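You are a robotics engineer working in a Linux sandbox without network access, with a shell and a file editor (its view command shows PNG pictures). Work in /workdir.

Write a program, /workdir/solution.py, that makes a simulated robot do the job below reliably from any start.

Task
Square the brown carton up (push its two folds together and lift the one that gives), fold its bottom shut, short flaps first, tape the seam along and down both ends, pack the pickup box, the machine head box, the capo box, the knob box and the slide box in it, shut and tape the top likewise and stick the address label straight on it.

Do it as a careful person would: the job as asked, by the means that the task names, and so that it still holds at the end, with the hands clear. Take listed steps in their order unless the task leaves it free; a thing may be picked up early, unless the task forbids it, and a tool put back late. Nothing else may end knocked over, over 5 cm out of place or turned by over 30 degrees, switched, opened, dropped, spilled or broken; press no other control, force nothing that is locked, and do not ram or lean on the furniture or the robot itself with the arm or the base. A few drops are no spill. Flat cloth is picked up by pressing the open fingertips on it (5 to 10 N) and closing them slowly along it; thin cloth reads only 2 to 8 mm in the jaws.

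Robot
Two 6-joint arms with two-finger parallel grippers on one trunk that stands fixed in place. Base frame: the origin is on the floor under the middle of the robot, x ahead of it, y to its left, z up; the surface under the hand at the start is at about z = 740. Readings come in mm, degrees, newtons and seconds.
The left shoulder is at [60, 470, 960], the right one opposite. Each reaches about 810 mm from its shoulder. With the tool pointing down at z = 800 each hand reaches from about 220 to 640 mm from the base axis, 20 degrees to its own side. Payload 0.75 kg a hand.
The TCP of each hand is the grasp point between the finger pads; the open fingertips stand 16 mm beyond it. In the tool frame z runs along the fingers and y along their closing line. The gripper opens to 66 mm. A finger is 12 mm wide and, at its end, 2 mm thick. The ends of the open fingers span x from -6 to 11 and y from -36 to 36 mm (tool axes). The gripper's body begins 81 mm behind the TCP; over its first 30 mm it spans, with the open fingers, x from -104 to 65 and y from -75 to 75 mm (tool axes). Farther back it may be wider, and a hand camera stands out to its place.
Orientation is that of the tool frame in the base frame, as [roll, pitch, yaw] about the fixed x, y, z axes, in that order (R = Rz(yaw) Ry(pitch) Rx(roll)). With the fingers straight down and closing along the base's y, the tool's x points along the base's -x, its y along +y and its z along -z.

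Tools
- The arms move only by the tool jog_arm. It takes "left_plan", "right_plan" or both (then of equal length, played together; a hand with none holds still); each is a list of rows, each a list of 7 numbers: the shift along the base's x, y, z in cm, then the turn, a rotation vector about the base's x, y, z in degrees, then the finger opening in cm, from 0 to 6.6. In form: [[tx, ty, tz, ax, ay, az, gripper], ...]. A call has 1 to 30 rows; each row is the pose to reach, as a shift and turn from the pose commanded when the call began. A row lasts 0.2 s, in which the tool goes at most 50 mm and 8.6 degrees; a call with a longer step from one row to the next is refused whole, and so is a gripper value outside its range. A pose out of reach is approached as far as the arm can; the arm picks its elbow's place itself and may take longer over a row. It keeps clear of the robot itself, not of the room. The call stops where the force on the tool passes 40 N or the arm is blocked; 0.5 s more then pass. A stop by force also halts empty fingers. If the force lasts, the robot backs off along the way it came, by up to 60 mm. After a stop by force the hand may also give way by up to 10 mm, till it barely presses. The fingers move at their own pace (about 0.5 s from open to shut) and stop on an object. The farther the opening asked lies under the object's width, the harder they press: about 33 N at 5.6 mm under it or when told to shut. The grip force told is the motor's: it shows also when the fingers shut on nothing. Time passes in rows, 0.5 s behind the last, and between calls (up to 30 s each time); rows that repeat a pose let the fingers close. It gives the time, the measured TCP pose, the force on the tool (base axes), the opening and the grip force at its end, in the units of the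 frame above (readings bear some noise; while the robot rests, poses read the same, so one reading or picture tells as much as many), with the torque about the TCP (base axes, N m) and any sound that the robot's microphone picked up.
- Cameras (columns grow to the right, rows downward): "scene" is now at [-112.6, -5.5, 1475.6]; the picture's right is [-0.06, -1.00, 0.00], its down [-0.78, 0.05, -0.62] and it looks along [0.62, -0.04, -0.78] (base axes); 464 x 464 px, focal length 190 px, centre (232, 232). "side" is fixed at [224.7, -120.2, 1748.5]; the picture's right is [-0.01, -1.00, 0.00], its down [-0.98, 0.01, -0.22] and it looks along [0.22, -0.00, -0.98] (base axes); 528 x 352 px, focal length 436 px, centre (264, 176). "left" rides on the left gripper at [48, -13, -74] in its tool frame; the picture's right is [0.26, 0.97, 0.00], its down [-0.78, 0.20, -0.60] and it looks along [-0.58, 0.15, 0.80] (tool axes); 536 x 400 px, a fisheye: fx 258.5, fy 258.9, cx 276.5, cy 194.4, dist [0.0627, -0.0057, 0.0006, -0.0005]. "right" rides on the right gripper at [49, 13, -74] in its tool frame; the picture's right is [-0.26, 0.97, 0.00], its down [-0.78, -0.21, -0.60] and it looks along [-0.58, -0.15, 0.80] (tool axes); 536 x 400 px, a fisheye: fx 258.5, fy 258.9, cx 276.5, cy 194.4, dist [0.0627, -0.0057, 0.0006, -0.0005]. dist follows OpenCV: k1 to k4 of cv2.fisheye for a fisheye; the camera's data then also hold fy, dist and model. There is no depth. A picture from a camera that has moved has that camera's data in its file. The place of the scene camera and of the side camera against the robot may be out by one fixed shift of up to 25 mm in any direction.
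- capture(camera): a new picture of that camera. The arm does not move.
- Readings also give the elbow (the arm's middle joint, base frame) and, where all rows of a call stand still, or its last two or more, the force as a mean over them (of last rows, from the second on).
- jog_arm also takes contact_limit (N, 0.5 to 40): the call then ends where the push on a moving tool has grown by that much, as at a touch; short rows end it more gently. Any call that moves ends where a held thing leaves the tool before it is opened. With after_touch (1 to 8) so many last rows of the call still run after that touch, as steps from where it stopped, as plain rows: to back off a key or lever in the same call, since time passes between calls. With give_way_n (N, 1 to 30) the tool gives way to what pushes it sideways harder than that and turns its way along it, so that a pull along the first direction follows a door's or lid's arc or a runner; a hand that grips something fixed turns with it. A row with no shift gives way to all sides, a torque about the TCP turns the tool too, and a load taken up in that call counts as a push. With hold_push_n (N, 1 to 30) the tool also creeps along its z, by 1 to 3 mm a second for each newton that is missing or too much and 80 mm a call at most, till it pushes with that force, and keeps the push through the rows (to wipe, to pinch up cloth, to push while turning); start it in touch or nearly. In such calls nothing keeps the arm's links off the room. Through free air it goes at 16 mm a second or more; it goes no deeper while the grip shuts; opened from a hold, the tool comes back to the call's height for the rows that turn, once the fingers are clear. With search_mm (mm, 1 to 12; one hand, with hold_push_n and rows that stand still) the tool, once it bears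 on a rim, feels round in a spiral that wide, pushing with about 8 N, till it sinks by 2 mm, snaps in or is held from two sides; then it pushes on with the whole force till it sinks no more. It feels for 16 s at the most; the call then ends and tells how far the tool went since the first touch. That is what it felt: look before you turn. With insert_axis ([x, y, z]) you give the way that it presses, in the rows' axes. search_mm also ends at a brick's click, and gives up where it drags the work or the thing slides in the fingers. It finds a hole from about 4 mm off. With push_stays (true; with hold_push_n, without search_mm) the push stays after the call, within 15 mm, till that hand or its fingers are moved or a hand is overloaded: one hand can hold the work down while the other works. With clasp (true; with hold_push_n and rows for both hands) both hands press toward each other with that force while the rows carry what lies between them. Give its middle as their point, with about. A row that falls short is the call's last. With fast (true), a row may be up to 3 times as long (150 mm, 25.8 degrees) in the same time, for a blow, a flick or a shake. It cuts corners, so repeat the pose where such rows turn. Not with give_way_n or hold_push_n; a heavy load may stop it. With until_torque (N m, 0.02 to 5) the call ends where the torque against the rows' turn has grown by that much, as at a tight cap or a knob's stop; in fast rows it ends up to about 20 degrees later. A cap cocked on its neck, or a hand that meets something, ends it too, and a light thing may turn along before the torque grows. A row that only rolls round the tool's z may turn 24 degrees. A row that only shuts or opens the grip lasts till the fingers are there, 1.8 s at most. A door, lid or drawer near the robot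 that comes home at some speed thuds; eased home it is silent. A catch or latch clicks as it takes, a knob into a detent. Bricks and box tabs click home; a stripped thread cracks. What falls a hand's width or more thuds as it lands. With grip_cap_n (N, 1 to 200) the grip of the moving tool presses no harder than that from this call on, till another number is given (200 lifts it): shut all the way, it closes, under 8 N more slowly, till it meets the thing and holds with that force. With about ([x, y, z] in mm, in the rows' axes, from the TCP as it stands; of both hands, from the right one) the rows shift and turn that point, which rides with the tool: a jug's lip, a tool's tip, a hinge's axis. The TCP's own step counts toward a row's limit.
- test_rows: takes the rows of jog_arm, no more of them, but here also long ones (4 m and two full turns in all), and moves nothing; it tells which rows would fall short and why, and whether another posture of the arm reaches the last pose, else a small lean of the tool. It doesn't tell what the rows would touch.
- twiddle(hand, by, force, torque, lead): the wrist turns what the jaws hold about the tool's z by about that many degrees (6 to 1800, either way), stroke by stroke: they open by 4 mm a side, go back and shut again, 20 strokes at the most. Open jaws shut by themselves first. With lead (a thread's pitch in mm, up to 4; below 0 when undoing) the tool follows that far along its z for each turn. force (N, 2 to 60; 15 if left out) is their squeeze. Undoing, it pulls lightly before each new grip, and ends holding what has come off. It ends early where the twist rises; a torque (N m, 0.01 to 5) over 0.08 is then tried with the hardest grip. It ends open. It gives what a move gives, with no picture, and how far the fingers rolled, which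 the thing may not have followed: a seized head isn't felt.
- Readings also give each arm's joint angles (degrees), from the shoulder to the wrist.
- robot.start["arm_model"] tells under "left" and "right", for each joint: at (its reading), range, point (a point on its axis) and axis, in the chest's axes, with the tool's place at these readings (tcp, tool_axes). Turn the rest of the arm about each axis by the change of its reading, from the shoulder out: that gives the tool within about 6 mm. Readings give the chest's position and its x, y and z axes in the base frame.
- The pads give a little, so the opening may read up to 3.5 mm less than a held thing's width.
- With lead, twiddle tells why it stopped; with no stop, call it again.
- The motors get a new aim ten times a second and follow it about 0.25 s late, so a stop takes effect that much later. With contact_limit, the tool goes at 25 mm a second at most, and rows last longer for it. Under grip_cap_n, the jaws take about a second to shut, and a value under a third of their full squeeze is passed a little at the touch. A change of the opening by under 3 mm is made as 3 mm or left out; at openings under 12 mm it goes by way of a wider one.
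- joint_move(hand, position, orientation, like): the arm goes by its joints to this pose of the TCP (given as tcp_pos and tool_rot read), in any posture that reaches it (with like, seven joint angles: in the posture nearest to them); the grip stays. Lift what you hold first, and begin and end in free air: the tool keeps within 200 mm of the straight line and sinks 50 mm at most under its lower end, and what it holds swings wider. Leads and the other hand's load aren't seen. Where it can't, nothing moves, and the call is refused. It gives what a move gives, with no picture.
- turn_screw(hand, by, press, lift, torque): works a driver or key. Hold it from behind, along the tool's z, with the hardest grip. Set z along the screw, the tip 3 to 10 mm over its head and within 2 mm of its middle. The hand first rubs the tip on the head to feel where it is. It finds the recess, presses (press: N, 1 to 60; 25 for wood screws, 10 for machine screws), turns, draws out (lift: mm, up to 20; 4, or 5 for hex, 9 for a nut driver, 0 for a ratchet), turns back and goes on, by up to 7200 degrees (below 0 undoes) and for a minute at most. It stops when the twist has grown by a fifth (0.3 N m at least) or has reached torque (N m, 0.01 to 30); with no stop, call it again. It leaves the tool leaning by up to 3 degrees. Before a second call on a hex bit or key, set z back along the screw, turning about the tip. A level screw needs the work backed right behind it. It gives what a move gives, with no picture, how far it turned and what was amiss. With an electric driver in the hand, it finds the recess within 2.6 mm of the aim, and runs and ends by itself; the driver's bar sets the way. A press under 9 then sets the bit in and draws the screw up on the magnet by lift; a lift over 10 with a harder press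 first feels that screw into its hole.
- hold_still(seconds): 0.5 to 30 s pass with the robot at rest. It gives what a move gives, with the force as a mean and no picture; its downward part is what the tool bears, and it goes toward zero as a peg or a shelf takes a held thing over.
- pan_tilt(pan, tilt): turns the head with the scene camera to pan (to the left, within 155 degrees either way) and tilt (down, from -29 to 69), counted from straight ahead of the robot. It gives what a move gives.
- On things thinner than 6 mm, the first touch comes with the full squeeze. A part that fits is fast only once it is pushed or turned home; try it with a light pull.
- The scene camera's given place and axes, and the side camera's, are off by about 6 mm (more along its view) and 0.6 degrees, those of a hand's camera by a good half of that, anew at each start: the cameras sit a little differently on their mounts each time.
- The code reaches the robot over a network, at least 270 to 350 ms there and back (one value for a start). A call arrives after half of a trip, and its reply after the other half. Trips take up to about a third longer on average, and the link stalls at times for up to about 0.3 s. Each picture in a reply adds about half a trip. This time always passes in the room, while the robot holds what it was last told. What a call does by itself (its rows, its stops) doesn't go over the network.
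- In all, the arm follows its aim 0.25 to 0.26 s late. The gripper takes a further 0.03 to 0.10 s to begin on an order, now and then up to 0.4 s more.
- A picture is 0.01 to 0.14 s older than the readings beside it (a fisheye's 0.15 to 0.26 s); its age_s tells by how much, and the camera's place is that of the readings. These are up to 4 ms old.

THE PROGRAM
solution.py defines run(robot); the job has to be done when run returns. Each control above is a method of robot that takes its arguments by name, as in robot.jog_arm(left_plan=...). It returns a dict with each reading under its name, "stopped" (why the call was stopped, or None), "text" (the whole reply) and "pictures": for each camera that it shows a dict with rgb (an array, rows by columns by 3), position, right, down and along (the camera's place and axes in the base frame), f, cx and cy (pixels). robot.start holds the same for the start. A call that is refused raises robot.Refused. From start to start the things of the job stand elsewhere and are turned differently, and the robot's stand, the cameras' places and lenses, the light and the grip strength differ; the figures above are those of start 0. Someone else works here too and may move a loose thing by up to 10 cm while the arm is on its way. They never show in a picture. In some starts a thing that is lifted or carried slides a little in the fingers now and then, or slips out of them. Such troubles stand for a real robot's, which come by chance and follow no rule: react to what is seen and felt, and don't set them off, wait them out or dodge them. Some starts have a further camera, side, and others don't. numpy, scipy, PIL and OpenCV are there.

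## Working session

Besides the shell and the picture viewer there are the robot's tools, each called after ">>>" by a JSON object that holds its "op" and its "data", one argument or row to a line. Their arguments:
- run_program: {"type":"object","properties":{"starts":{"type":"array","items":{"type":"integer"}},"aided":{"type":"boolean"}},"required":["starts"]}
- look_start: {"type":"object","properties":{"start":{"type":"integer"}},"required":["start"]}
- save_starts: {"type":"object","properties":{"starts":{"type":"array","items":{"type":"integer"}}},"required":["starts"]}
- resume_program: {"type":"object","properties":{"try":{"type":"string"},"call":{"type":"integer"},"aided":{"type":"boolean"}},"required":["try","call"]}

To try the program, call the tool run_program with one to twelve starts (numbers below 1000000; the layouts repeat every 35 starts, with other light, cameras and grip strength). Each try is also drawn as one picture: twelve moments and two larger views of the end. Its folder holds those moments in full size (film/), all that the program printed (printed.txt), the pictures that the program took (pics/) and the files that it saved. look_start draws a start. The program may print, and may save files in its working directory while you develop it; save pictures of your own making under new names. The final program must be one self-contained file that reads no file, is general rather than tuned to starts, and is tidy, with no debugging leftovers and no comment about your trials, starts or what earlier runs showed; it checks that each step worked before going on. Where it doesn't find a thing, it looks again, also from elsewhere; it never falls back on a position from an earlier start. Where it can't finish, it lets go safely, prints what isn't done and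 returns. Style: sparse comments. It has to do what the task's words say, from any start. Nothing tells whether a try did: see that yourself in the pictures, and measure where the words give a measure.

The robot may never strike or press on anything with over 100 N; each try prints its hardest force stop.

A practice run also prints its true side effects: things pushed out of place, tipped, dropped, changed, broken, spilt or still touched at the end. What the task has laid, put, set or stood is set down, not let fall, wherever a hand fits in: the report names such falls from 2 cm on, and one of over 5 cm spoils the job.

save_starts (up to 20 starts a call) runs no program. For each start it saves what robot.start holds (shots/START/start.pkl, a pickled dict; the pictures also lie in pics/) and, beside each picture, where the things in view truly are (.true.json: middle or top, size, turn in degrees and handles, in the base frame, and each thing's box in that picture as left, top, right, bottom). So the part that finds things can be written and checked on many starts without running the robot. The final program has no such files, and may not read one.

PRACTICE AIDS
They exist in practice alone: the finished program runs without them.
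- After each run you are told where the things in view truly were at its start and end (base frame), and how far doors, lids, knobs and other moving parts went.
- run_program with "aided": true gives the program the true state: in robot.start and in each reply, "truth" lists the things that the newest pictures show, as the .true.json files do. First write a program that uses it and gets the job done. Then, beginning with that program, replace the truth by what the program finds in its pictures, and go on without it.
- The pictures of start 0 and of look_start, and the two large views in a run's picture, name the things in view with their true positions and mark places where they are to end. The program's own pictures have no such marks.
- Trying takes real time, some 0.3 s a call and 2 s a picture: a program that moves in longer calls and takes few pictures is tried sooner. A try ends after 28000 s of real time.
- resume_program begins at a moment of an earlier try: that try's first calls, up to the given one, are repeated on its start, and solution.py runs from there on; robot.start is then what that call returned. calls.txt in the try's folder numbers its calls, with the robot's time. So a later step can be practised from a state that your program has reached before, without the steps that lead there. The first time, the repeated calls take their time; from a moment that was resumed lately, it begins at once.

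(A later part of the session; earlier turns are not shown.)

```bash
cd /workdir; cat dev/plans.py; cat dev/things.py
```

```text
# ---------------------------------------------------------------- plans: ways to do a move, each a list of legs

def inside(frame, plans):
    return [[[frame @ pose for pose in leg] for leg in plan] for plan in plans]


def around(pose, xs, ys, turns):
    """Places near a pose, as (cost, pose)."""
    return [(np.hypot(x, y) / 3 + abs(yaw), place(*(pose.p + V(x, y, 0)), pose.yaw + yaw)) for x, y, yaw in product(xs, ys, turns)]


def stop_plans(flat):
    """Shut fingers stand on the table against the carton's left fold."""
    def plan(y, lean, head, roll):
        at = lambda s, z, lean: resting(V(s - LONG, y, z), pointing(head, lean, roll), 0)
        return [[at(-16, 70, lean), at(-16, 14, lean)], [at(-16, -6, lean), at(7, -6, lean)], [at(4, -5, 41)],
                [at(-25, 15, 38), at(-25, 75, 38)]]
    return inside(flat, [plan(y, lean, head, roll) for y, lean in ((-8, 32), (-8, 41), (-22, 41))
                         for head in (0, 12, 24, -12, -24) for roll in (90, -90)])


def prise_plans(flat, squeeze):
    """Open fingers push the right fold in and lift it."""
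    def plan(lean):
        at = lambda x, z: resting(V(x, 0, z), pointing(180, lean), 66)
        end = LONG + 2 * WIDE
        arc = lambda skew, more: at(LONG + 2 * WIDE * cosd(skew) - more, 2 * WIDE * sind(skew) - 6)
        return [[at(end + 16, 70), at(end + 16, 14)], [at(end + 16, -4), at(end - 18, -4)],
                [at(end - squeeze + 8, 12), at(end - squeeze, 26), arc(18, squeeze), arc(30, squeeze - 12), arc(42, 20)],
                [arc(skew, 14) for skew in (56, 70, 85)], [arc(60, 0), arc(40, -10), arc(30, -40)]]
    return inside(flat, [plan(lean) for lean in (49, 45, 53)])


def cradle_plans(tube, skew):
    """Open fingers take the upper right edge, bring it upright and bear down on it."""
    def plan(head, roll):
        def at(angle, deep, down=0.0):
            R = pointing(180 + head, min(55, 90 - angle / 2), roll)
            return tip(V(LONG + 163 * cosd(angle), 0, CARD + 163 * sind(angle) - down) + R[:, 2] * deep, R)
        arc = [at(angle, 24, max(0, angle - 50) * 0.15) for angle in np.linspace(min(skew + 8, 88), 90, 5)]
        return [[at(skew, -30) + EZ * 50, at(skew, -25)], [at(skew, 15), *arc], [arc[-1] + V(6, 0, -12)],
                [arc[-1] + V(x, 0, z) for x, z in ((12, 1), (24, 13), (66, 44))]]
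    return inside(tube, [plan(head, roll) for head in (0, 8, -8) for roll in (90, -90)])


def crease_plans(tube):
    """Shut fingers fold the left short flap in, which then keeps the tube square. They slide down it, which steadies the tube."""
    def plan(head, lean):
        R = pointing(head, lean)
        at = lambda a, r=55, z=92: tip(V(-LONG + r * sind(a) - 7 * cosd(a), 4 - HIGH / 2 - r * cosd(a) - 7 * sind(a), z), R)
        fold = [at(-15), at(10), at(35), at(60, 57, 88), at(80, 62, 80), at(105, 66, 70)]
        return [[at(-25) + V(-35, 0, 60), at(-25) - EX * 15], fold, [at(80, 62, 80), at(40), at(5), at(-25) + V(-35, 0, 60)]]
    return inside(tube, [plan(head, lean) for lean in (68, 64, 60) for head in (55, 48, 63)])


def swing_way(carton, goal, swerve=np.zeros(3)):
    """The carton's middle on its way, just clear of the table, till its rim is at a goal."""
    start, end = (rim @ Pose((0, 0, -HIGH / 2)) for rim in (carton.rim, goal))
    corners = start.inv() @ carton.faces().reshape(-1, 3)
    level = lambda pose: Pose(V(*pose.p[:2], TABLE + 17 - (corners @ pose.R[2]).min()) + swerve, pose.R)
    return [start, start + EZ * 25, *(level(start.toward(end, t)) for t in (0.25, 0.5, 0.75)), end + EZ * 24, end + EZ * 10, end]


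def swing_plans(carton, goal, swerve=np.zeros(3)):
    """Pinch the carton's upper or far long flap and carry it by that."""
    start, *carry, end = swing_way(carton, goal, swerve)

    def plan(slant, side, pitch):
        hold = Pose((WIDE * cosd(carton.skew), WIDE * sind(carton.skew), HIGH / 2 + 50),
                    axes(V(-sind(slant), 0, -cosd(slant)), y=EY * side))
        grip = start @ hold.turned(-EX * pitch, hold.p)
        return [[grip @ Pose((0, 0, -62 / cosd(slant / 1.3)))], [grip], [pose @ hold for pose in carry], [end @ hold],
                [end @ (hold + EZ * 75)]]
    return [plan(slant * side, side, pitch) for pitch in (0, 10) for slant in (0, 18, 30, -16) for side in (1, -1)]


def short_flap_plans(rim):
    """The upper of two open fingers folds the left short flap."""
    def plan(lean, roll):
        at = lambda a: finger(on_flap(0, a, 66 * cosd(lean) - 1, 20, 3), pointing(0, lean, roll), EZ)
        return [[at(-20) + EZ * 70, at(-20)], [at(a) for a in (0, 20, 40, 60, 75, 90)], [at(60), at(20) + V(-30, 0, 25)]]
    return inside(rim, [plan(lean, roll) for lean in (42, 38, 34) for roll in (90, -90)])


def wedge_plans(rim):
    """Open fingers fold the right short flap, then hold both down from the gap between them."""
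    def plan(head, y):
        R = pointing(head, 0)
        at = lambda a: tip(on_flap(1, a, 66, y, 3) - EX * 34, R)
        return [[at(-24) + EZ * 45, at(-24)], [at(a) for a in (0, 20, 40, 60, 75, 90)],
                [tip(V(x, y, z), R) for x, z in ((12, -11), (-14, -13), (-3, -27))], [tip(V(10, y + 10, 95), R)]]
    return inside(rim, [plan(head, 44) for head in (90, -90)])


def near_flap_plans(rim, angle):
    """One of two open fingers folds the near long flap and bears down on it."""
    def plan(head, lean):
        at = lambda a, r, roll: finger(on_flap(2, a, r, -80), Rx(roll) @ pointing(head, lean), EY)
        fold = [at(*key) for key in ((0, 64, 0), (20, 64, 5), (40, 64, 10), (60, 62, 15), (75, 60, 20), (90, 60, 24))]
        return [[at(angle - 28, 64, 0) + V(-45, 0, 25), at(angle - 28, 64, 0)], fold + [fold[-1] - EZ * 17],
                [fold[-1] + V(0, -15, 75)]]
    return inside(rim, [plan(head, lean) for head in (0, -10, 10, -20) for lean in (45, 38, 52)])


def far_flap_plans(rim, angle):
    """Shut fingers draw the far long flap down."""
    def plan(head, lean):
        R = pointing(head, lean, head - 90)
        at = lambda a: tip(on_flap(3, a, 62, -60, 6), R)
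        return [[tip(V(-30, 110 - angle, 100), R), at(angle - 30)], [at(a) for a in (0, 20, 40, 60, 75, 90)] + [at(90) - EZ * 10],
                [at(70), at(35) + EZ * 20, tip(V(20, 70, 110), R)]]
    return inside(rim, [plan(head, lean) for head, lean in ((130, 25), (125, 30), (120, 35), (145, 25), (160, 30))])


def span_plans(rim):
    """Open fingers press both long flaps down across the seam."""
    def plan(head, lean, roll):
        at = lambda z: tip(V(-30, 0, z), pointing(head, lean, roll))
        return [[at(100), at(72)], [at(30), at(-25)], [at(45)]]
    return inside(rim, [plan(head, lean, roll) for roll in (0, 180) for lean in (45, 38, 52) for head in (0, -10, 10)])


def steady_plans(rim):
    """Fingertips bear on the carton's top beside the gun's way."""
    def plan(x, head, lean, roll):
        at = lambda z: tip(V(x, 60, z), pointing(head, lean, roll))
        return [[at(45)], [at(-10)], [at(-26)], [at(60)]]
    return inside(rim, [plan(x, head, lean, roll) for roll in (0, 180, 90, -90) for x in (-60, -30)
                        for head in (-50, -35, -65) for lean in (50, 42)])


def tape_plans(rim, hold):
    """The roller goes up the right end wall, along the seam and down the left one, the gun tilted as far as may be."""
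    def plan(tilt):
        legs = [[(165, 45, 15), (165, -52, 15), (140, -52, 15)], [(96, -52, 15), (96, -34, 15)],
                [(96, -5, 15), (116, 4, 15), (124, 14, 15), (121, 22, 15), (111, 21, 15), (106, 3, 15), (32, 3, 12)],
                [(-40, 3, -12), (-100, 3, -38), (-122, 3, tilt + 7), (-132, 3, tilt), (-122, 0, tilt)],
                [(-112, -4, tilt), (-110, -18, tilt), (-107, -38, tilt)], [(-150, -40, tilt + 5), (-180, 0, -30), (-190, 85, 0)]]
        return [[gun_at(*key) @ hold for key in leg] for leg in legs]
    return inside(rim, [plan(tilt) for tilt in (-67, -63, -58, -52)])


def clasp_way(start, end, quarter):
    """The point between the hands, as they move the carton and turn it by a quarter or not at all."""
    high = TABLE + 166
    heights = [start.p[2] + 18, high - 8, high, high, high, high - 25, end.p[2] + 15] if quarter else [start.p[2] + 8] * 7
    return [Pose(V(*(start.p + (end.p - start.p) * t)[:2], z), Rz(start.yaw + wrap(end.yaw - start.yaw) * t) @ Rx(-quarter * t))
            for t, z in zip((0, 0, 0.1, 0.3, 0.5, 0.7, 0.9, 1, 1), (start.p[2], *heights, end.p[2]))]


def clasp_plans(arm, start, end, quarter):
    """One hand's part in moving the carton between two hands that press on its end walls."""
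    first, *carry, last = clasp_way(start, end, quarter)
    # The cut end of the tape is on the left wall, and sticks to a finger that lies on it.
    aside = -EY * 32 * (arm.side > 0 and quarter > 0)

    def plan(slant, bias, roll):
        up = Rx(bias + quarter / 2) @ EZ
        R = axes(EX * arm.side * cosd(slant) - up * sind(slant), x=-up) @ Rz(roll)
        hand = lambda off: tip(aside - EX * arm.side * (LONG + 2 + off + 3 * sind(slant)), R)
        return [[first @ hand(30) + EZ * 40, first @ hand(18)], [first @ hand(-14)], [pose @ hand(-14) for pose in carry],
                [last @ hand(-14)], [last @ hand(25), last @ hand(50) + EZ * 30]]
    return [plan(slant, bias, roll) for bias in (0, 15, -15, 28, -28) for slant in ((46, 52) if quarter else (40, 32, 25))
            for roll in (90, -90)]


def spread_plans(arm, rim, angle):
    """Each hand bends one long flap outward from within."""
    k, heads, leans = (3, (0, -12, 12), (33, 38, 28)) if arm.side > 0 else (2, (90, 105, 120), (22, 30, 15))

    def plan(head, lean, roll):
        at = lambda a: tip(on_flap(k, a, 66, -20, -4), pointing(head, lean, roll))
        return [[at(angle + 13) + EZ * 60, at(angle + 13)], [at(a) for a in (-2, -16, -30, -45)], [at(-25), at(-8) + EZ * 45]]
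    return inside(rim, [plan(head, lean, roll) for roll in (0, 180, 90, -90) for lean in leans for head in heads
                        if roll != 180 or k == 2])


def drag_plans(arm, start, end, xs):
    """Fingertips press on the flat carton and take it along."""
    way = [start.toward(end, t) for t in (0.25, 0.5, 0.75, 1)]

    def plan(spot, head, lean, roll):
        R = pointing(heading((start @ spot + end @ spot) / 2 - arm.shoulder) + head, lean, roll)
        at = lambda frame, z: tip(frame @ spot + EZ * z, R)
        lag = 7 * unit(end @ spot - start @ spot + EZ * 1e-6)
        return [[at(start, 75), at(start, 13)], [at(frame, 13) + lag for frame in way], [at(end, 0), at(end, 75)]]
    return [plan(V(x, y, 9), head, lean, roll) for y in (0, 40) for x in xs
            for lean in (8, 16, 24, 33, 42) for head in (0, 30, -30) for roll in (0, 180)]


def box_holds(size, packing=False):
    """Ways to take a box across its width, the plainest first, as the tool in the box's frame."""
    most = min(16, size[0] / 2 - 18)
    if packing:
        keys = [(lean, 180, -most) for lean in (0, 10, 18)]
    else:
        keys = [(lean, roll, 8 * sind(lean)) for lean in (0, 14, 28, 40) for roll in (0, 180)]
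        keys += [(40, 0, -most / 2), (45, 0, -most / 2), (45, 180, -most / 2), (50, 0, -most / 2), (48, 0, 16 - size[0] / 2)]
    return [place(0, 0, 0, end) @ tip(V(x, 0, size[2] / 2 - 17), pointing(0, lean, roll))
            for lean, roll, x in keys for end in (0, 180)]


def rake_plans(arm, box, size, hook, out):
    """Shut fingers draw a far box against a direction: by the far edge of one end, which also turns it, or by its top."""
    x, y, _ = box.R.T @ out

    def plan(end, head, lean):
        R = pointing(heading(box.p - arm.shoulder) + head, lean)
        point = box @ V(end * (size[0] / 2 - (11 if hook else 18)), np.sign(y) * (size[1] / 2 if hook else 4 * abs(y)), size[2] / 2)
        at = lambda ahead, z: tip(point + out * ahead + EZ * z, R)
        first, depth = (24, -8) if hook else (4, -5)
        return [[at(first, 75), at(first, 20)], [at(first, depth)], [at(first - 68, depth)], [at(first - 62, 70)]]
    ends = [end for end in (-np.sign(x), np.sign(x)) if end * x < 0.3]
    return [plan(end, head, lean) for end in ends for lean in (42, 47, 51, 35, 29, 23) for head in (0, 12, -12, 30)
            if abs(y) > 0.5 or not hook]


def finger_balls(tool, opening):
    points = [(0, side * (opening / 2 + out), z) for side in (1, -1) for out, z in ((2, 10), (7, -8))]
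    return np.column_stack([tool @ np.array(points), [5, 9] * 2])


def over(tool, height, tilt):
    """A pose above another; a tilt on the way keeps the wrist from passing through its straight."""
    return tool.turned(unit(np.cross(EZ, tool.R[:, 2])) * tilt * height / 150, tool.p) + EZ * height


def hoists(gun):
    """The gun tips head down as it rises, its head just over the table, so that its weight can't turn it in the fingers.
    A swing about the head keeps the wrist from passing through its straight."""
    head = V(152, -50, -29)
    return [[gun @ Pose(head + V(-back * draw, 0, z), Rz(swing * min(1, pitch / 22)) @ Ry(pitch)) @ Pose(-head)
             for pitch, back, z in ((0, 0, 4), (10, 0, 5), (22, 12, 5), (40, 40, 5), (60, 90, 5), (62, 110, 55))]
            for swing, draw in ((12, 1), (24, 1), (36, 1), (0, 2.2), (24, 2.2))]


def gun_plans(gun):
    """Where the wrist can't roll as far as the handle asks, the fingers take it askew and turn it."""
    def plans(lean, tilt, skew):
        turned, hold = gun.turned(EZ * skew, gun @ HANDLE), Pose(HANDLE, pointing(0, lean, 180))
        return [[[over(turned @ hold, z, tilt) for z in (100, 50)], [turned @ hold + EZ * 2], [pose @ hold for pose in way]]
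                for way in hoists(turned)]
    return sum((plans(lean, tilt, skew) for skew in (0, 8) for lean in (48, 44, 53) for tilt in (0, 20, -20)), [])


def label_holds():
    return [tip(V(17 - LABEL[0] / 2, 0, 0), pointing(0, 63, roll) @ Ry(skew))
            for skew in (0, 15, -15, 30, -30) for roll in (90, -90)]


def label_spot(rim, arm):
    """The label's place on the near long flap, turned as a hand brings it."""
    return rim @ place(0, -WIDE / 2, CARD / 2, 90 - 90 * arm.side)


def peel_plan(label, hold):
    at = lambda back, z: label @ (hold + V(-back, 0, z))
    return [[at(70, 50), at(40, 3)], [at(0, 3)], [at(10, 6), at(60, 20), at(105, 40), at(115, 130)]]


def lay_plan(spot, hold):
    """The drooping label meets the carton with its free end first."""
    at = lambda ahead, z: spot @ (hold + V(ahead, 0, z))
    return [[at(27, 110), at(27, 80)], [at(27, 64), at(18, 50), at(8, 32), at(2, 16), at(0, 6)], [at(-18, 11), at(-50, 16), at(-90, 70)]]


def dab_plans(spot, xs):
    """Shut fingertips press the label down, a strip at a time; a wipe would drag the carton along."""
    def plan(head, lean, roll):
        at = lambda x, z: tip(V(x, 0, z), pointing(head, lean, roll))
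        return [[at(xs[0] + 25, 70), at(xs[0], 25)], [at(x, z) for x in xs for z in (12, -8, 12)][:-1], [at(xs[-1], 70)]]
    return inside(spot, [plan(head, lean, roll) for head in (150, 180, 120) for lean in (30, 20, 40) for roll in (0, 90, -90)])


# ---------------------------------------------------------------- the things

LONG, WIDE, HIGH, FLAP, CARD = 122.0, 82.0, 101.0, 81.0, 3.3
INNER = V(120, 80)
BOXES = {"pickup box": V(88, 52, 38), "machine head box": V(96, 52, 32), "capo box": V(78, 42, 26),
         "knob box": V(56, 40, 28), "slide box": V(72, 32, 32)}
LABEL, FEEDER = V(114, 76, 0), V(118, 120, 75)
ROLL, ROLLER, HANDLE = V(34.5, 8, 0), V(141, -50, 0), V(-52, -18.4, 0)
# Where both hands can work on the standing carton, and the heights of its rim when it is bottom up and upright.
WORK, BOTTOM_UP, UPRIGHT = place(378, -182, TABLE, -52), HIGH + FLAP, HIGH + CARD / 2
INWARD = (EX, -EX, EY, -EY)


def cuboid(size):
    ring = np.array([(1, 1, 1), (1, -1, 1), (-1, -1, 1), (-1, 1, 1)])
    return np.array([np.roll(ring, k, 1) * side for k in range(3) for side in (1, -1)]) * np.divide(size, 2)


def drum(centre, radius, height):
    stave = cuboid((2 * radius, 0.4 * radius, height))[:4]
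    return np.vstack([place(*centre, yaw) @ stave for yaw in np.arange(8) * 22.5])


def edge_points(faces, count=6):
    """Points round each face, and the directions of the edges that they lie on."""
    along = (np.roll(faces, -1, 1) - faces)[:, :, None] / count + np.zeros((count, 1))
    return (faces[:, :, None] + along * (np.arange(count)[:, None] + 0.5)).reshape(-1, 3), along.reshape(-1, 3)


class Carton:
    """Lying, its frame is on the table under the lowest wall and its open end is toward -y.
    Standing, its frame is in the middle of the upper rim. The flaps are those of the open end."""

    def __init__(self, frame, standing=False, skew=90.0, flaps=(0, 0, 0, 0), floored=False):
        self.frame, self.standing, self.skew, self.floored = frame, standing, skew, floored
        self.flaps = np.array(flaps, float)

    def but(self, **state):
        return Carton(**{**vars(self), **state})

    @property
    def rim(self):
        if self.standing:
            return self.frame
        return self.frame @ Pose((INNER[1] * cosd(self.skew), -HIGH / 2, CARD + INNER[1] * sind(self.skew)), Rx(90))

    def faces(self):
        """Walls and flaps as rectangles, in the base frame."""
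        across = INNER[1] * V(cosd(self.skew), sind(self.skew), 0)
        corner = lambda i, j: EX * INNER[0] * i + across * j
        hinges = [(corner(-1, 1), corner(-1, -1)), (corner(1, -1), corner(1, 1)),
                  (corner(-1, -1), corner(1, -1)), (corner(1, 1), corner(-1, 1))]
        faces = []
        for k, (a, b) in enumerate(hinges):
            inward, drop = np.cross(EZ, unit(b - a)), EZ * (4 if k < 2 else 0)
            a, b = a - inward * CARD / 2, b - inward * CARD / 2
            faces.append([a - drop, b - drop, b + drop - EZ * HIGH, a + drop - EZ * HIGH])
            for base, up, angle in ((-drop, EZ, self.flaps[k]), (drop - EZ * HIGH, -EZ, 90 * self.floored)):
                out = FLAP * (up * cosd(angle) + inward * sind(angle))
                c, d = a + base + unit(b - a) * 3, b + base - unit(b - a) * 3
                faces.append([c, d, d + out, c + out])
        return self.rim @ np.array(faces)

    def skin(self):
        faces = self.faces()
        normal = np.cross(faces[:, 1] - faces[:, 0], faces[:, 2] - faces[:, 1])[:, None]
        normal *= CARD / 2 / np.linalg.norm(normal, axis=2, keepdims=True)
        return np.vstack([faces + normal, faces - normal])

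    def sweep(self, way, skip=0):
        """Points all over the carton as it goes along with a way's poses."""
        points = way[0].inv() @ edge_points(self.faces())[0]
        return np.vstack([pose @ points for pose in dense(way, 40, 15)[skip:]])

    def block(self):
        points = self.frame.inv() @ self.faces().reshape(-1, 3)
        low, high = points.min(0), points.max(0)
        return self.frame @ Pose((low + high) / 2), high - low + 4


def on_flap(k, angle, radius, along=0.0, off=5.0):
    """A point over the outer face of a flap, in the rim's frame."""
    inward = INWARD[k]
    hinge = -inward * LONG - EZ * 4 + EY * along if k < 2 else -inward * WIDE + EX * along
    return hinge + radius * (EZ * cosd(angle) + inward * sind(angle)) + off * (EZ * sind(angle) - inward * cosd(angle))


def gun_at(x, z, tilt):
    """The tape gun with its roller at a place over the seam, in the rim's frame."""
    R = np.stack([-EZ, EX, -EY], 1) @ Rz(-tilt)
    return Pose(V(x, 0, z) - R @ ROLLER, R)
```

```bash
cd /workdir; cat dev/core.py
```

```text
import re
from contextlib import suppress
from copy import copy
from itertools import islice, product

import cv2
import numpy as np
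from scipy import ndimage
from scipy.spatial import cKDTree
from scipy.spatial.transform import Rotation


class Trouble(Exception):
    """A step failed in a way that the program can't mend."""


class Mishap(Trouble):
    """A move ended early; the step may be tried again."""


class Awkward(Mishap):
    """An arm can't work where a thing now is."""


# ---------------------------------------------------------------- geometry

def V(*a):
    return np.array(a, float)


EX, EY, EZ = np.eye(3)
TABLE = 740.0


def unit(v):
    v = np.asarray(v, float)
    return v / np.linalg.norm(v)


def sind(a):
    return np.sin(np.radians(a))


def cosd(a):
    return np.cos(np.radians(a))


def wrap(a, period=360.0):
    return (a + period / 2) % period - period / 2


def heading(v):
    return np.degrees(np.arctan2(v[1], v[0]))


def Rx(a):
    c, s = cosd(a), sind(a)
    return np.array([[1, 0, 0], [0, c, -s], [0, s, c]])


def Ry(a):
    c, s = cosd(a), sind(a)
    return np.array([[c, 0, s], [0, 1, 0], [-s, 0, c]])


def Rz(a):
    c, s = cosd(a), sind(a)
    return np.array([[c, -s, 0], [s, c, 0], [0, 0, 1]])


def turn(v):
    return cv2.Rodrigues(np.radians(np.asarray(v, float)))[0]


def turn_of(R):
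    return Rotation.from_matrix(R).as_rotvec(degrees=True)


def axes(z, x=None, y=None):
    z = unit(z)
    x = unit(np.cross(y, z)) if x is None else unit(x - z * np.dot(x, z))
    return np.stack([x, np.cross(z, x), z], 1)


class Pose:
    def __init__(self, p=(0, 0, 0), R=np.eye(3)):
        self.p, self.R = np.array(p, float), np.array(R, float)

    def __matmul__(self, other):
        if isinstance(other, Pose):
            return Pose(self.p + self.R @ other.p, self.R @ other.R)
        return np.asarray(other, float) @ self.R.T + self.p

    def __add__(self, shift):
        return Pose(self.p + shift, self.R)

    def __sub__(self, shift):
        return Pose(self.p - shift, self.R)

    @property
    def yaw(self):
        return heading(self.R[:, 0])

    def inv(self):
        return Pose(-self.R.T @ self.p, self.R.T)

    def toward(self, other, t):
        return Pose(self.p + (other.p - self.p) * t, turn(turn_of(other.R @ self.R.T) * t) @ self.R)

    def gap(self, other):
        return np.linalg.norm(other.p - self.p), np.linalg.norm(turn_of(other.R @ self.R.T))

    def turned(self, by, about):
        R = turn(by)
        return Pose(about + R @ (self.p - about), R @ self.R)


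def place(x, y, z, yaw):
    return Pose((x, y, z), Rz(yaw))


def pointing(head, lean, roll=0.0):
    """Tool axes: fingers leaning from straight down toward a heading, rolled about themselves."""
    return Rz(head) @ Ry(180 - lean) @ Rz(roll)


def tip(point, R):
    """The tool pose that has the middle of the fingertips at a point."""
    return Pose(point - R[:, 2] * 16, R)


def finger(point, R, side, opening=66.0):
    """The tool pose that has one fingertip, the one toward a side, at a point."""
    return tip(point - R[:, 1] * np.sign(R[:, 1] @ side) * (opening / 2 + 1), R)


def resting(point, R, opening):
    """The tool pose that has the fingertips' lowest edge level with a point and their foremost edge over it."""
    corners = np.array([[x, y * (opening / 2 + 2), 16] for x in (-6, 6) for y in (-1, 1)]) @ R.T
    ahead, low = unit(R[:, 2] * V(1, 1, 0)), corners[:, 2].min()
    return Pose(point - EZ * low - ahead * (corners[corners[:, 2] < low + 12] @ ahead).max(), R)


# ---------------------------------------------------------------- arms

UPPER, FORE, HAND, CRANK = 305.85, 300.0, 199.8, 11.23
Q_LOW, Q_HIGH = V(-173, -102, 26, -172, -102, -171), V(173, 71, 175, 172, 123, 171)
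SAG = V(0, 0.567, 0.245, 2.19, 1.02, 3.0)
STICTION = V(0.19, 0.45, 0.32, 0.15, 0.26, 0.3)
HAND_BALLS = np.array([[0, 0, -160, 42], [0, 0, -120, 42], [0, 50, -96, 34], [0, -50, -96, 34], [-83, 0, -125, 34],
                       [-45, 0, -110, 26], [52, 0, -76, 22], [0, 0, -55, 34], [0, 0, -22, 18], [2, 0, 6, 10]], float)


def clearance(a, b):
    return (np.linalg.norm(a[:, None, :3] - b[None, :, :3], axis=2) - a[:, None, 3] - b[None, :, 3]).min()


def dense(poses, step=25.0, swing=6.0):
    out = poses[:1]
    for a, b in zip(poses, poses[1:]):
        count = max(1, int(np.ceil(max(np.divide(a.gap(b), (step, swing))))))
        out += [a.toward(b, (i + 1) / count) for i in range(count)]
    return out


def dots(points):
    """Points as balls without size."""
    return np.column_stack([points, np.zeros(len(points))])


def gauge(blocks):
    """For blocks given as (pose, size): a function that tells how far each of some balls is from the nearest."""
    p, R, half = (np.array(a) for a in zip(*((pose.p, pose.R, np.divide(size, 2)) for pose, size in blocks)))

    def gaps(balls):
        d = np.abs((balls[None, :, :3] - p[:, None]) @ R) - half[:, None]
        return (np.linalg.norm(np.maximum(d, 0), axis=2) + np.minimum(d.max(2), 0)).min(0) - balls[:, 3]
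    return gaps


class Room(dict):
    """What the arms must keep off: named blocks, and points that fill all else that stands on the table."""

    def __init__(self):
        super().__init__(table=(Pose((500, 0, TABLE - 100)), (1400, 3000, 200)),
                         stand=(Pose((-130, 0, 730)), (600, 1400, 200)), mast=(Pose((-130, 0, 1200)), (120, 120, 800)))
        self.clutter = cKDTree(np.zeros((1, 3)))

    def gauge(self, ignore=()):
        gaps = gauge([block for name, block in self.items() if not name.startswith(ignore)])
        return lambda balls: np.minimum(gaps(balls), self.clutter.query(balls[:, :3], distance_upper_bound=100)[0] - balls[:, 3])


class Arm:
    def __init__(self, name, start):
        self.name = name
        self.side = 1.0 if name == "left" else -1.0
        self.shoulder = V(60, 470 * self.side, 960)
        self.offset, self.shift = np.zeros(6), np.zeros(3)
        self.way, self.trim = np.zeros(6), np.zeros(6)
        self.astray = False
        self.bear()
        self.read(start)
        self.grip = 0.0 if start[name + '_grip_force'] > 5 else min(self.width, 66.0)
        self.q = self.q_now
        self.sent = self.fk(self.q + self.lead(self.q, self.way))

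    def read(self, reply):
        self.q_now = np.array(reply[self.name + "_joint angles"], float)[[0, 1, 3, 4, 5, 6]]
        self.raw = Pose(reply[self.name + "_tcp_pos"],
                        Rotation.from_euler("xyz", reply[self.name + "_tool_rot"], degrees=True).as_matrix())
        self.force = np.array(reply[self.name + "_contact_force"], float)
        self.moment = np.array(reply[self.name + "_moment"], float)
        self.width = reply[self.name + "_gripper_width"]

    def bear(self, load=0.0, cargo=np.zeros((0, 4))):
        """What the hand carries: its mass in kg, and its shape as balls in the tool's frame."""
        self.load, self.cargo = load, cargo

    @property
    def now(self):
        return self.true(self.q_now) @ self.fk(self.q_now).inv() @ self.raw

    @property
    def aim(self):
        return self.true(self.q)

    def true(self, q):
        return self.fk(q + self.offset) + self.shift

    def chain(self, q):
        s = -self.side
        A = Rz(s * q[0])
        elbow = self.shoulder + A @ Ry(q[1] + CRANK) @ EZ * UPPER
        B = A @ Ry(q[1] + q[2] - 90)
        wrist = elbow + B[:, 0] * FORE
        C = B @ Rx(s * q[3])
        D = C @ Ry(q[4]) @ Rx(s * q[5])
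        spin = np.array([s * EZ, A[:, 1], A[:, 1], s * B[:, 0], C[:, 1], s * D[:, 0]])
        return Pose(wrist + D[:, 0] * HAND, D @ Ry(90)), elbow, wrist, spin

    def fk(self, q):
        return self.chain(q)[0]

    def balls(self, q):
        """The arm as balls: rows of x, y, z, radius."""
        tool, elbow, wrist, _ = self.chain(q + self.offset)
        t, hand = np.arange(1, 7)[:, None] / 6, np.vstack([HAND_BALLS, self.cargo])
        points = np.vstack([self.shoulder + (elbow - self.shoulder) * t, elbow + (wrist - elbow) * t,
                            tool @ hand[:, :3]])
        return np.column_stack([points + self.shift, np.r_[[48] * 6, [40] * 6, hand[:, 3]]])

    def elbow_room(self, balls):
        """How far the hand keeps off the arm's own foot and upper arm."""
        out = np.linalg.norm(balls[10:, :2] - self.shoulder[:2], axis=1) + np.maximum(balls[10:, 2] - 1020, 0) / 2
        return min((out - balls[10:, 3]).min() - 108, clearance(balls[12:], balls[:4]) + 20)

    def postures(self, pose):
        raw = pose - self.shift
        s = -self.side
        d = raw.p - raw.R[:, 2] * HAND - self.shoulder
        r, D = np.hypot(d[0], d[1]), np.linalg.norm(d)
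        if D > UPPER + FORE - 1 or r < 60:
            return []
        a = np.degrees(np.arctan2(r, d[2]) - np.arccos((UPPER ** 2 + D * D - FORE ** 2) / (2 * UPPER * D)))
        f = np.degrees(np.arctan2(UPPER * cosd(a) - d[2], r - UPPER * sind(a)))
        M = (Rz(heading(d)) @ Ry(f)).T @ raw.R @ Ry(-90)
        found = []
        for k in (1, -1):
            q = V(s * heading(d), a - CRANK, f + 90 - a + CRANK,
                  s * np.degrees(np.arctan2(k * M[1, 0], -k * M[2, 0])),
                  k * np.degrees(np.arccos(np.clip(M[0, 0], -1, 1))),
                  s * np.degrees(np.arctan2(k * M[0, 1], k * M[0, 2]))) - self.offset
            if np.all(q >= Q_LOW) and np.all(q <= Q_HIGH):
                found.append(q)
        return found

    def ik(self, pose, near):
        return min(self.postures(pose), key=lambda q: np.abs(q - near).max(), default=None)

    def lead(self, q, way):
        """What to add to the joint angles so that the soft, sticky joints come to rest at q."""
        tool, elbow, wrist, spin = self.chain(q)
        pivots = np.array([self.shoulder, self.shoulder, elbow, wrist, wrist, wrist])
        lever = lambda p: np.cross(spin, p - pivots)[:, 2] / 1000
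        moment = (1 + self.load) * lever(tool.p) + 3.65 * lever(wrist) - 0.038 * np.cross(spin, tool.R[:, 0])[:, 2]
        moment[1] += 1.56 * lever(elbow)[1]
        sag = -moment * SAG
        return self.trim - sag + way * (STICTION + 0.56 * np.abs(sag))

    def follow(self, poses, start=None):
        """Joint angles along poses, or None where the arm can't follow them in one posture."""
        q, path = self.q if start is None else start, []
        for pose in poses:
            nxt = self.ik(pose, q)
            if nxt is None or np.abs(nxt - q).max() > 45:
                return None
            path.append(nxt)
            q = nxt
        return path


class Rig:
    def __init__(self, robot):
        self.robot = robot
        self.left, self.right = Arm("left", robot.start), Arm("right", robot.start)
        self.arms = (self.left, self.right)
        self.reply = robot.start
        self.room, self.sounds = Room(), []
        self.dice = np.random.default_rng(0)

    def other(self, arm):
        return self.right if arm is self.left else self.left

    def take(self, reply):
        self.reply = reply
        self.sounds += [line for line in reply["text"].split("\n") if "heard" in line]
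        for arm in self.arms:
            arm.read(reply)
        return reply

    def resync(self, arm):
        """After a stop, what the motors are told is known only roughly."""
        arm.q, arm.astray = arm.q_now, True
        arm.sent = arm.fk(arm.q + arm.lead(arm.q, arm.way))

    def by_joints(self, arm, q):
        """A short move in joint space, which also makes the command known again after a stop."""
        arm.trim, way = np.zeros(6), np.clip(arm.way + (q - arm.q) / 0.15, -1, 1)
        pose = arm.fk(q + arm.lead(q, way))
        try:
            self.take(self.robot.joint_move(
                hand=arm.name, position=pose.p.tolist(), like=np.insert(q, 2, 0).tolist(),
                orientation=Rotation.from_matrix(pose.R).as_euler("xyz", degrees=True).tolist()))
        except self.robot.Refused:
            log('JOINT MOVE refused')
            return False
        arm.q, arm.way, arm.sent, arm.astray = q, way, pose, False
        return True

    def play(self, tracks, **options):
        """Run joint tracks {arm: [(q, grip)]} of one length. Tells why they stopped, if they did."""
        last, steps = {arm: (arm.q, arm.way, arm.sent, arm.grip) for arm in tracks}, []
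        for goals in zip(*tracks.values()):
            step = {}
            for arm, (q, grip) in zip(tracks, goals):
                way = np.clip(last[arm][1] + (q - last[arm][0]) / 0.15, -1, 1)
                step[arm] = (q, way, arm.fk(q + arm.lead(q, way)), grip)
            parts = int(max(max(np.divide(last[arm][2].gap(step[arm][2]), (48, 8.3))) for arm in tracks)) + 1
            steps += [{arm: (q, way, last[arm][2].toward(pose, (i + 1) / parts), grip)
                       for arm, (q, way, pose, grip) in step.items()} for i in range(parts)]
            last = step
        for first in range(0, len(steps), 30):
            batch = steps[first:first + 30]
            plans = {arm.name + "_plan": [[*((pose.p - arm.sent.p) / 10).tolist(),
                                           *turn_of(pose.R @ arm.sent.R.T).tolist(), float(grip) / 10]
                                          for _, _, pose, grip in (step[arm] for step in batch)] for arm in tracks}
            reply = self.take(self.robot.jog_arm(**plans, **options))
            stop = reply["stopped"]
            for arm in tracks:
                arm.q, arm.way, arm.sent, arm.grip = batch[-1][arm]
                if arm.name + " hand out of reach" in reply["text"]:
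                    stop = stop or "out of reach"
            if stop:
                for arm in self.arms if "measured one" in stop and "force" in stop else tracks:
                    self.resync(arm)
                log('STOP', stop, [l for l in reply['text'].split('\n') if 'reach' in l])
                row = re.search(r"row (\d+).*left the tool", stop)
                if row and not any(arm.load for arm in tracks):
                    rest = steps[first + int(row.group(1)):] or steps[-1:]
                    return self.play({arm: [(step[arm][0], step[arm][3]) for step in rest] for arm in tracks}, **options)
                return stop
        return None

    def move(self, ways, step=25.0, swing=6.0, **options):
        """Straight moves through way points: {arm: [pose or (pose, grip)]}, the lists of one length."""
        ways = {arm: way if isinstance(way, list) else [way] for arm, way in ways.items()}
        at = {arm: (arm.aim, arm.grip) for arm in ways}
        poses, grips = {arm: [] for arm in ways}, {arm: [] for arm in ways}
        for k in range(len(next(iter(ways.values())))):
            goal = {arm: way[k] if isinstance(way[k], tuple) else (way[k], at[arm][1]) for arm, way in ways.items()}
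            count = max(1, *(int(np.ceil(max(np.divide(at[arm][0].gap(goal[arm][0]), (step, swing))) - 1e-6))
                             for arm in ways))
            for arm in ways:
                poses[arm] += [at[arm][0].toward(goal[arm][0], (i + 1) / count) for i in range(count)]
                grips[arm] += [goal[arm][1]] * count
            at = goal
        tracks = {}
        for arm in ways:
            path = arm.follow(poses[arm])
            if path is None:
                raise Mishap(f"the {arm.name} arm can't reach {np.round(poses[arm][-1].p)}")
            tracks[arm] = list(zip(path, grips[arm]))
        stop = self.play(tracks, **options)
        if stop:
            raise Mishap(stop)

    def rate(self, arm, poses, ignore=(), beside=None, lenient=False):
        """The best way for an arm along poses: (cost, joint path). The cost is infinite where there is none."""
        poses, gap, best = dense(poses), self.room.gauge(ignore), (np.inf, None)
        for first in arm.postures(poses[0]):
            path = arm.follow(poses, first)
            if path is None:
                continue
            Q = np.array(path)
            shapes = [arm.balls(q) for q in path[::2] + path[-1:]]
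            balls = np.vstack(shapes)
            free = min(gap(balls).min(), np.inf if beside is None else clearance(balls, beside) + 10,
                       *map(arm.elbow_room, shapes))
            slack = min((Q - Q_LOW).min(), (Q_HIGH - Q).min())
            jerk = np.abs(np.diff(Q, axis=0)).max(initial=0)
            if free > (-12 if lenient else -4) and slack > (1.5 if lenient else 4) and jerk < (32 if lenient else 25):
                cost = (max(0, 20 - free, 26 - 3 * free) + max(0, 15 - slack, 51 - 10 * slack) + max(0, jerk - 10)
                        + max(0, 20 - np.abs(Q[:, 4]).min()) / 2 + np.abs(first - arm.q).max() / 60)
                best = min(best, (cost, path), key=lambda b: b[0])
        return best

    def route(self, arm, goal, ignore=()):
        """Joint way points to a posture, clear of the room and the other arm."""
        gap, beside = self.room.gauge(ignore), self.other(arm).balls(self.other(arm).q)

        def free(q):
            balls = arm.balls(q)
            return min(gap(balls).min(), clearance(balls, beside), arm.elbow_room(balls))

        def legs(a, b):
            # The rolls can't be steered while the wrist is nearly straight.
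            if a[4] * b[4] > 0 and (abs(a[3] - b[3]) < 6 or min(abs(a[4]), abs(b[4])) > 18):
                return [[b]]
            bent = lambda q, like: np.r_[q[:4], np.copysign(max(q[4] * np.sign(like[4]), 22), like[4]), q[5]]
            return [[bent(a, like), bent(b, like), b] for like in (a, b)]

        ends = [(q, free(q)) for q in (arm.q, goal)]

        def passable(a, b):
            for t in np.linspace(0, 1, int(np.abs((b - a) * V(1, 1, 1, 0.5, 0.5, 0.3)).max() / 2.5) + 2)[1:]:
                q = a + (b - a) * t
                need = min(20, *(room - 3 + np.abs(q - end).max() / 2 for end, room in ends))
                if np.any(q < np.minimum(Q_LOW, arm.q)) or np.any(q > np.maximum(Q_HIGH, arm.q)) or free(q) < need:
                    return False
            return True

        def through(stops):
            way = [arm.q]
            for stop in stops:
                leg = next((leg for leg in legs(way[-1], stop) if all(map(passable, way[-1:] + leg, leg))), None)
                if leg is None:
                    return None
                way += leg
            return way[1:]

        raised = lambda q, by: q - V(0, by, 0, 0, 0, 0)
        tries = [[goal]] + [[raised(arm.q, a), raised(goal, b), goal]
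                            for a, b in ((12, 12), (0, 25), (25, 0), (25, 25), (40, 40))]
        for k in range(300):
            if k >= len(tries):
                jolt = lambda: self.dice.normal(0, 1, 6) * V(20, 15, 20, 25, 30, 30)
                tries.append([raised(arm.q, 25) + jolt(), raised(goal, 25) + jolt(), goal])
            way = through(tries[k])
            if way:
                return way
        raise Mishap(f"the {arm.name} arm finds no free way")

    def pass_through(self, arm, way, grip, **options):
        """Go by joint way points. Tells why the arm stopped, if it did."""
        track, at, arm.trim = [], arm.q, np.zeros(6)
        for q in way:
            if q[4] * at[4] < 0:
                stop, track = track and self.play({arm: track}, **options), []
                if stop:
                    return stop
                if self.by_joints(arm, q):
                    at = q
            probe = [arm.fk(at + (q - at) * t) for t in np.linspace(0, 1, 13)]
            steps = np.array([a.gap(b) for a, b in zip(probe, probe[1:])]).max(0) * 12
            count = int(np.ceil(max(steps[0] / 32, steps[1] / 6.5, np.abs(q - at).max() / 9) - 1e-3))
            track += [(at + (q - at) * (i + 1) / count, grip) for i in range(count)]
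            at = q
        return self.play({arm: track or [(at, grip)]}, **options) if track or grip != arm.grip else None

    def travel(self, arm, goal, grip=None, ignore=(), **options):
        grip = arm.grip if grip is None else grip
        for _ in range(3):
            stop = self.pass_through(arm, self.route(arm, goal, ignore), grip, **options)
            if np.abs(arm.q_now - goal).max() < 12 and not stop:
                if arm.astray or arm.now.gap(arm.aim)[0] > 10:
                    log('RESYNC', arm.name, arm.astray, arm.now.p - arm.aim.p)
                    self.by_joints(arm, goal)
                return
            log('TRAVEL MISS', arm.name, stop, arm.q_now, goal)
            if np.abs(arm.q_now - arm.q).max() > 12:
                self.resync(arm)
        raise Mishap(f"the {arm.name} arm doesn't get where it is sent")

    def choose(self, arm, plans, ignore=(), beside=None, lenient=False):
        """The best of some plans, each a list of legs of poses: (cost, plan, joint path)."""
        best = (np.inf, None, None)
        for k, plan in enumerate(plans):
            cost, path = self.rate(arm, sum(plan, []), ignore, beside, lenient)
            if cost + 0.1 * k < best[0]:
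                best = (cost + 0.1 * k, plan, path)
            if best[0] < 2.5 + 0.1 * k:
                break
        return best

    def begin(self, arm, plans, grip=None, ignore=(), beside=None, **options):
        """Go to the start of the best of some plans, and give that plan."""
        other = self.other(arm)
        beside = other.balls(other.q) if beside is None else beside
        cost, plan, path = self.choose(arm, plans, ignore, beside, lenient=True)
        log('begin', __import__('sys')._getframe(1).f_code.co_name, arm.name, round(cost, 1), plan and [i for i, p in enumerate(plans) if p is plan], len(plans), path and path[0])
        if plan is None:
            log('WHY', explain(self, arm, plans, ignore, beside))
            raise Awkward(f"the {arm.name} arm can't work at {np.round(plans[0][-1][-1].p)}")
        self.travel(arm, path[0], grip, **options)
        return plan

    def settle(self, *arms, within=1.5, tries=3):
        """Take out what is left between the aim and the reading. For free air only."""
        for _ in range(tries):
            off = [arm for arm in arms if arm.now.gap(arm.aim)[0] > within or arm.now.gap(arm.aim)[1] > 1.0]
            if not off:
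                return
            for arm in off:
                miss = arm.q - arm.q_now
                miss[np.abs(miss) < 0.07] = 0
                arm.trim = np.clip(arm.trim + 0.8 * miss, -4, 4)
                arm.way = np.where(miss == 0, arm.way, np.sign(miss))
            self.play({arm: [(arm.q, arm.grip)] for arm in off})

    def fingers(self, arm, grip, **options):
        arm.grip = grip
        self.take(self.robot.jog_arm(**{arm.name + "_plan": [[0, 0, 0, 0, 0, 0, grip / 10]]}, **options))
        return arm.width
```

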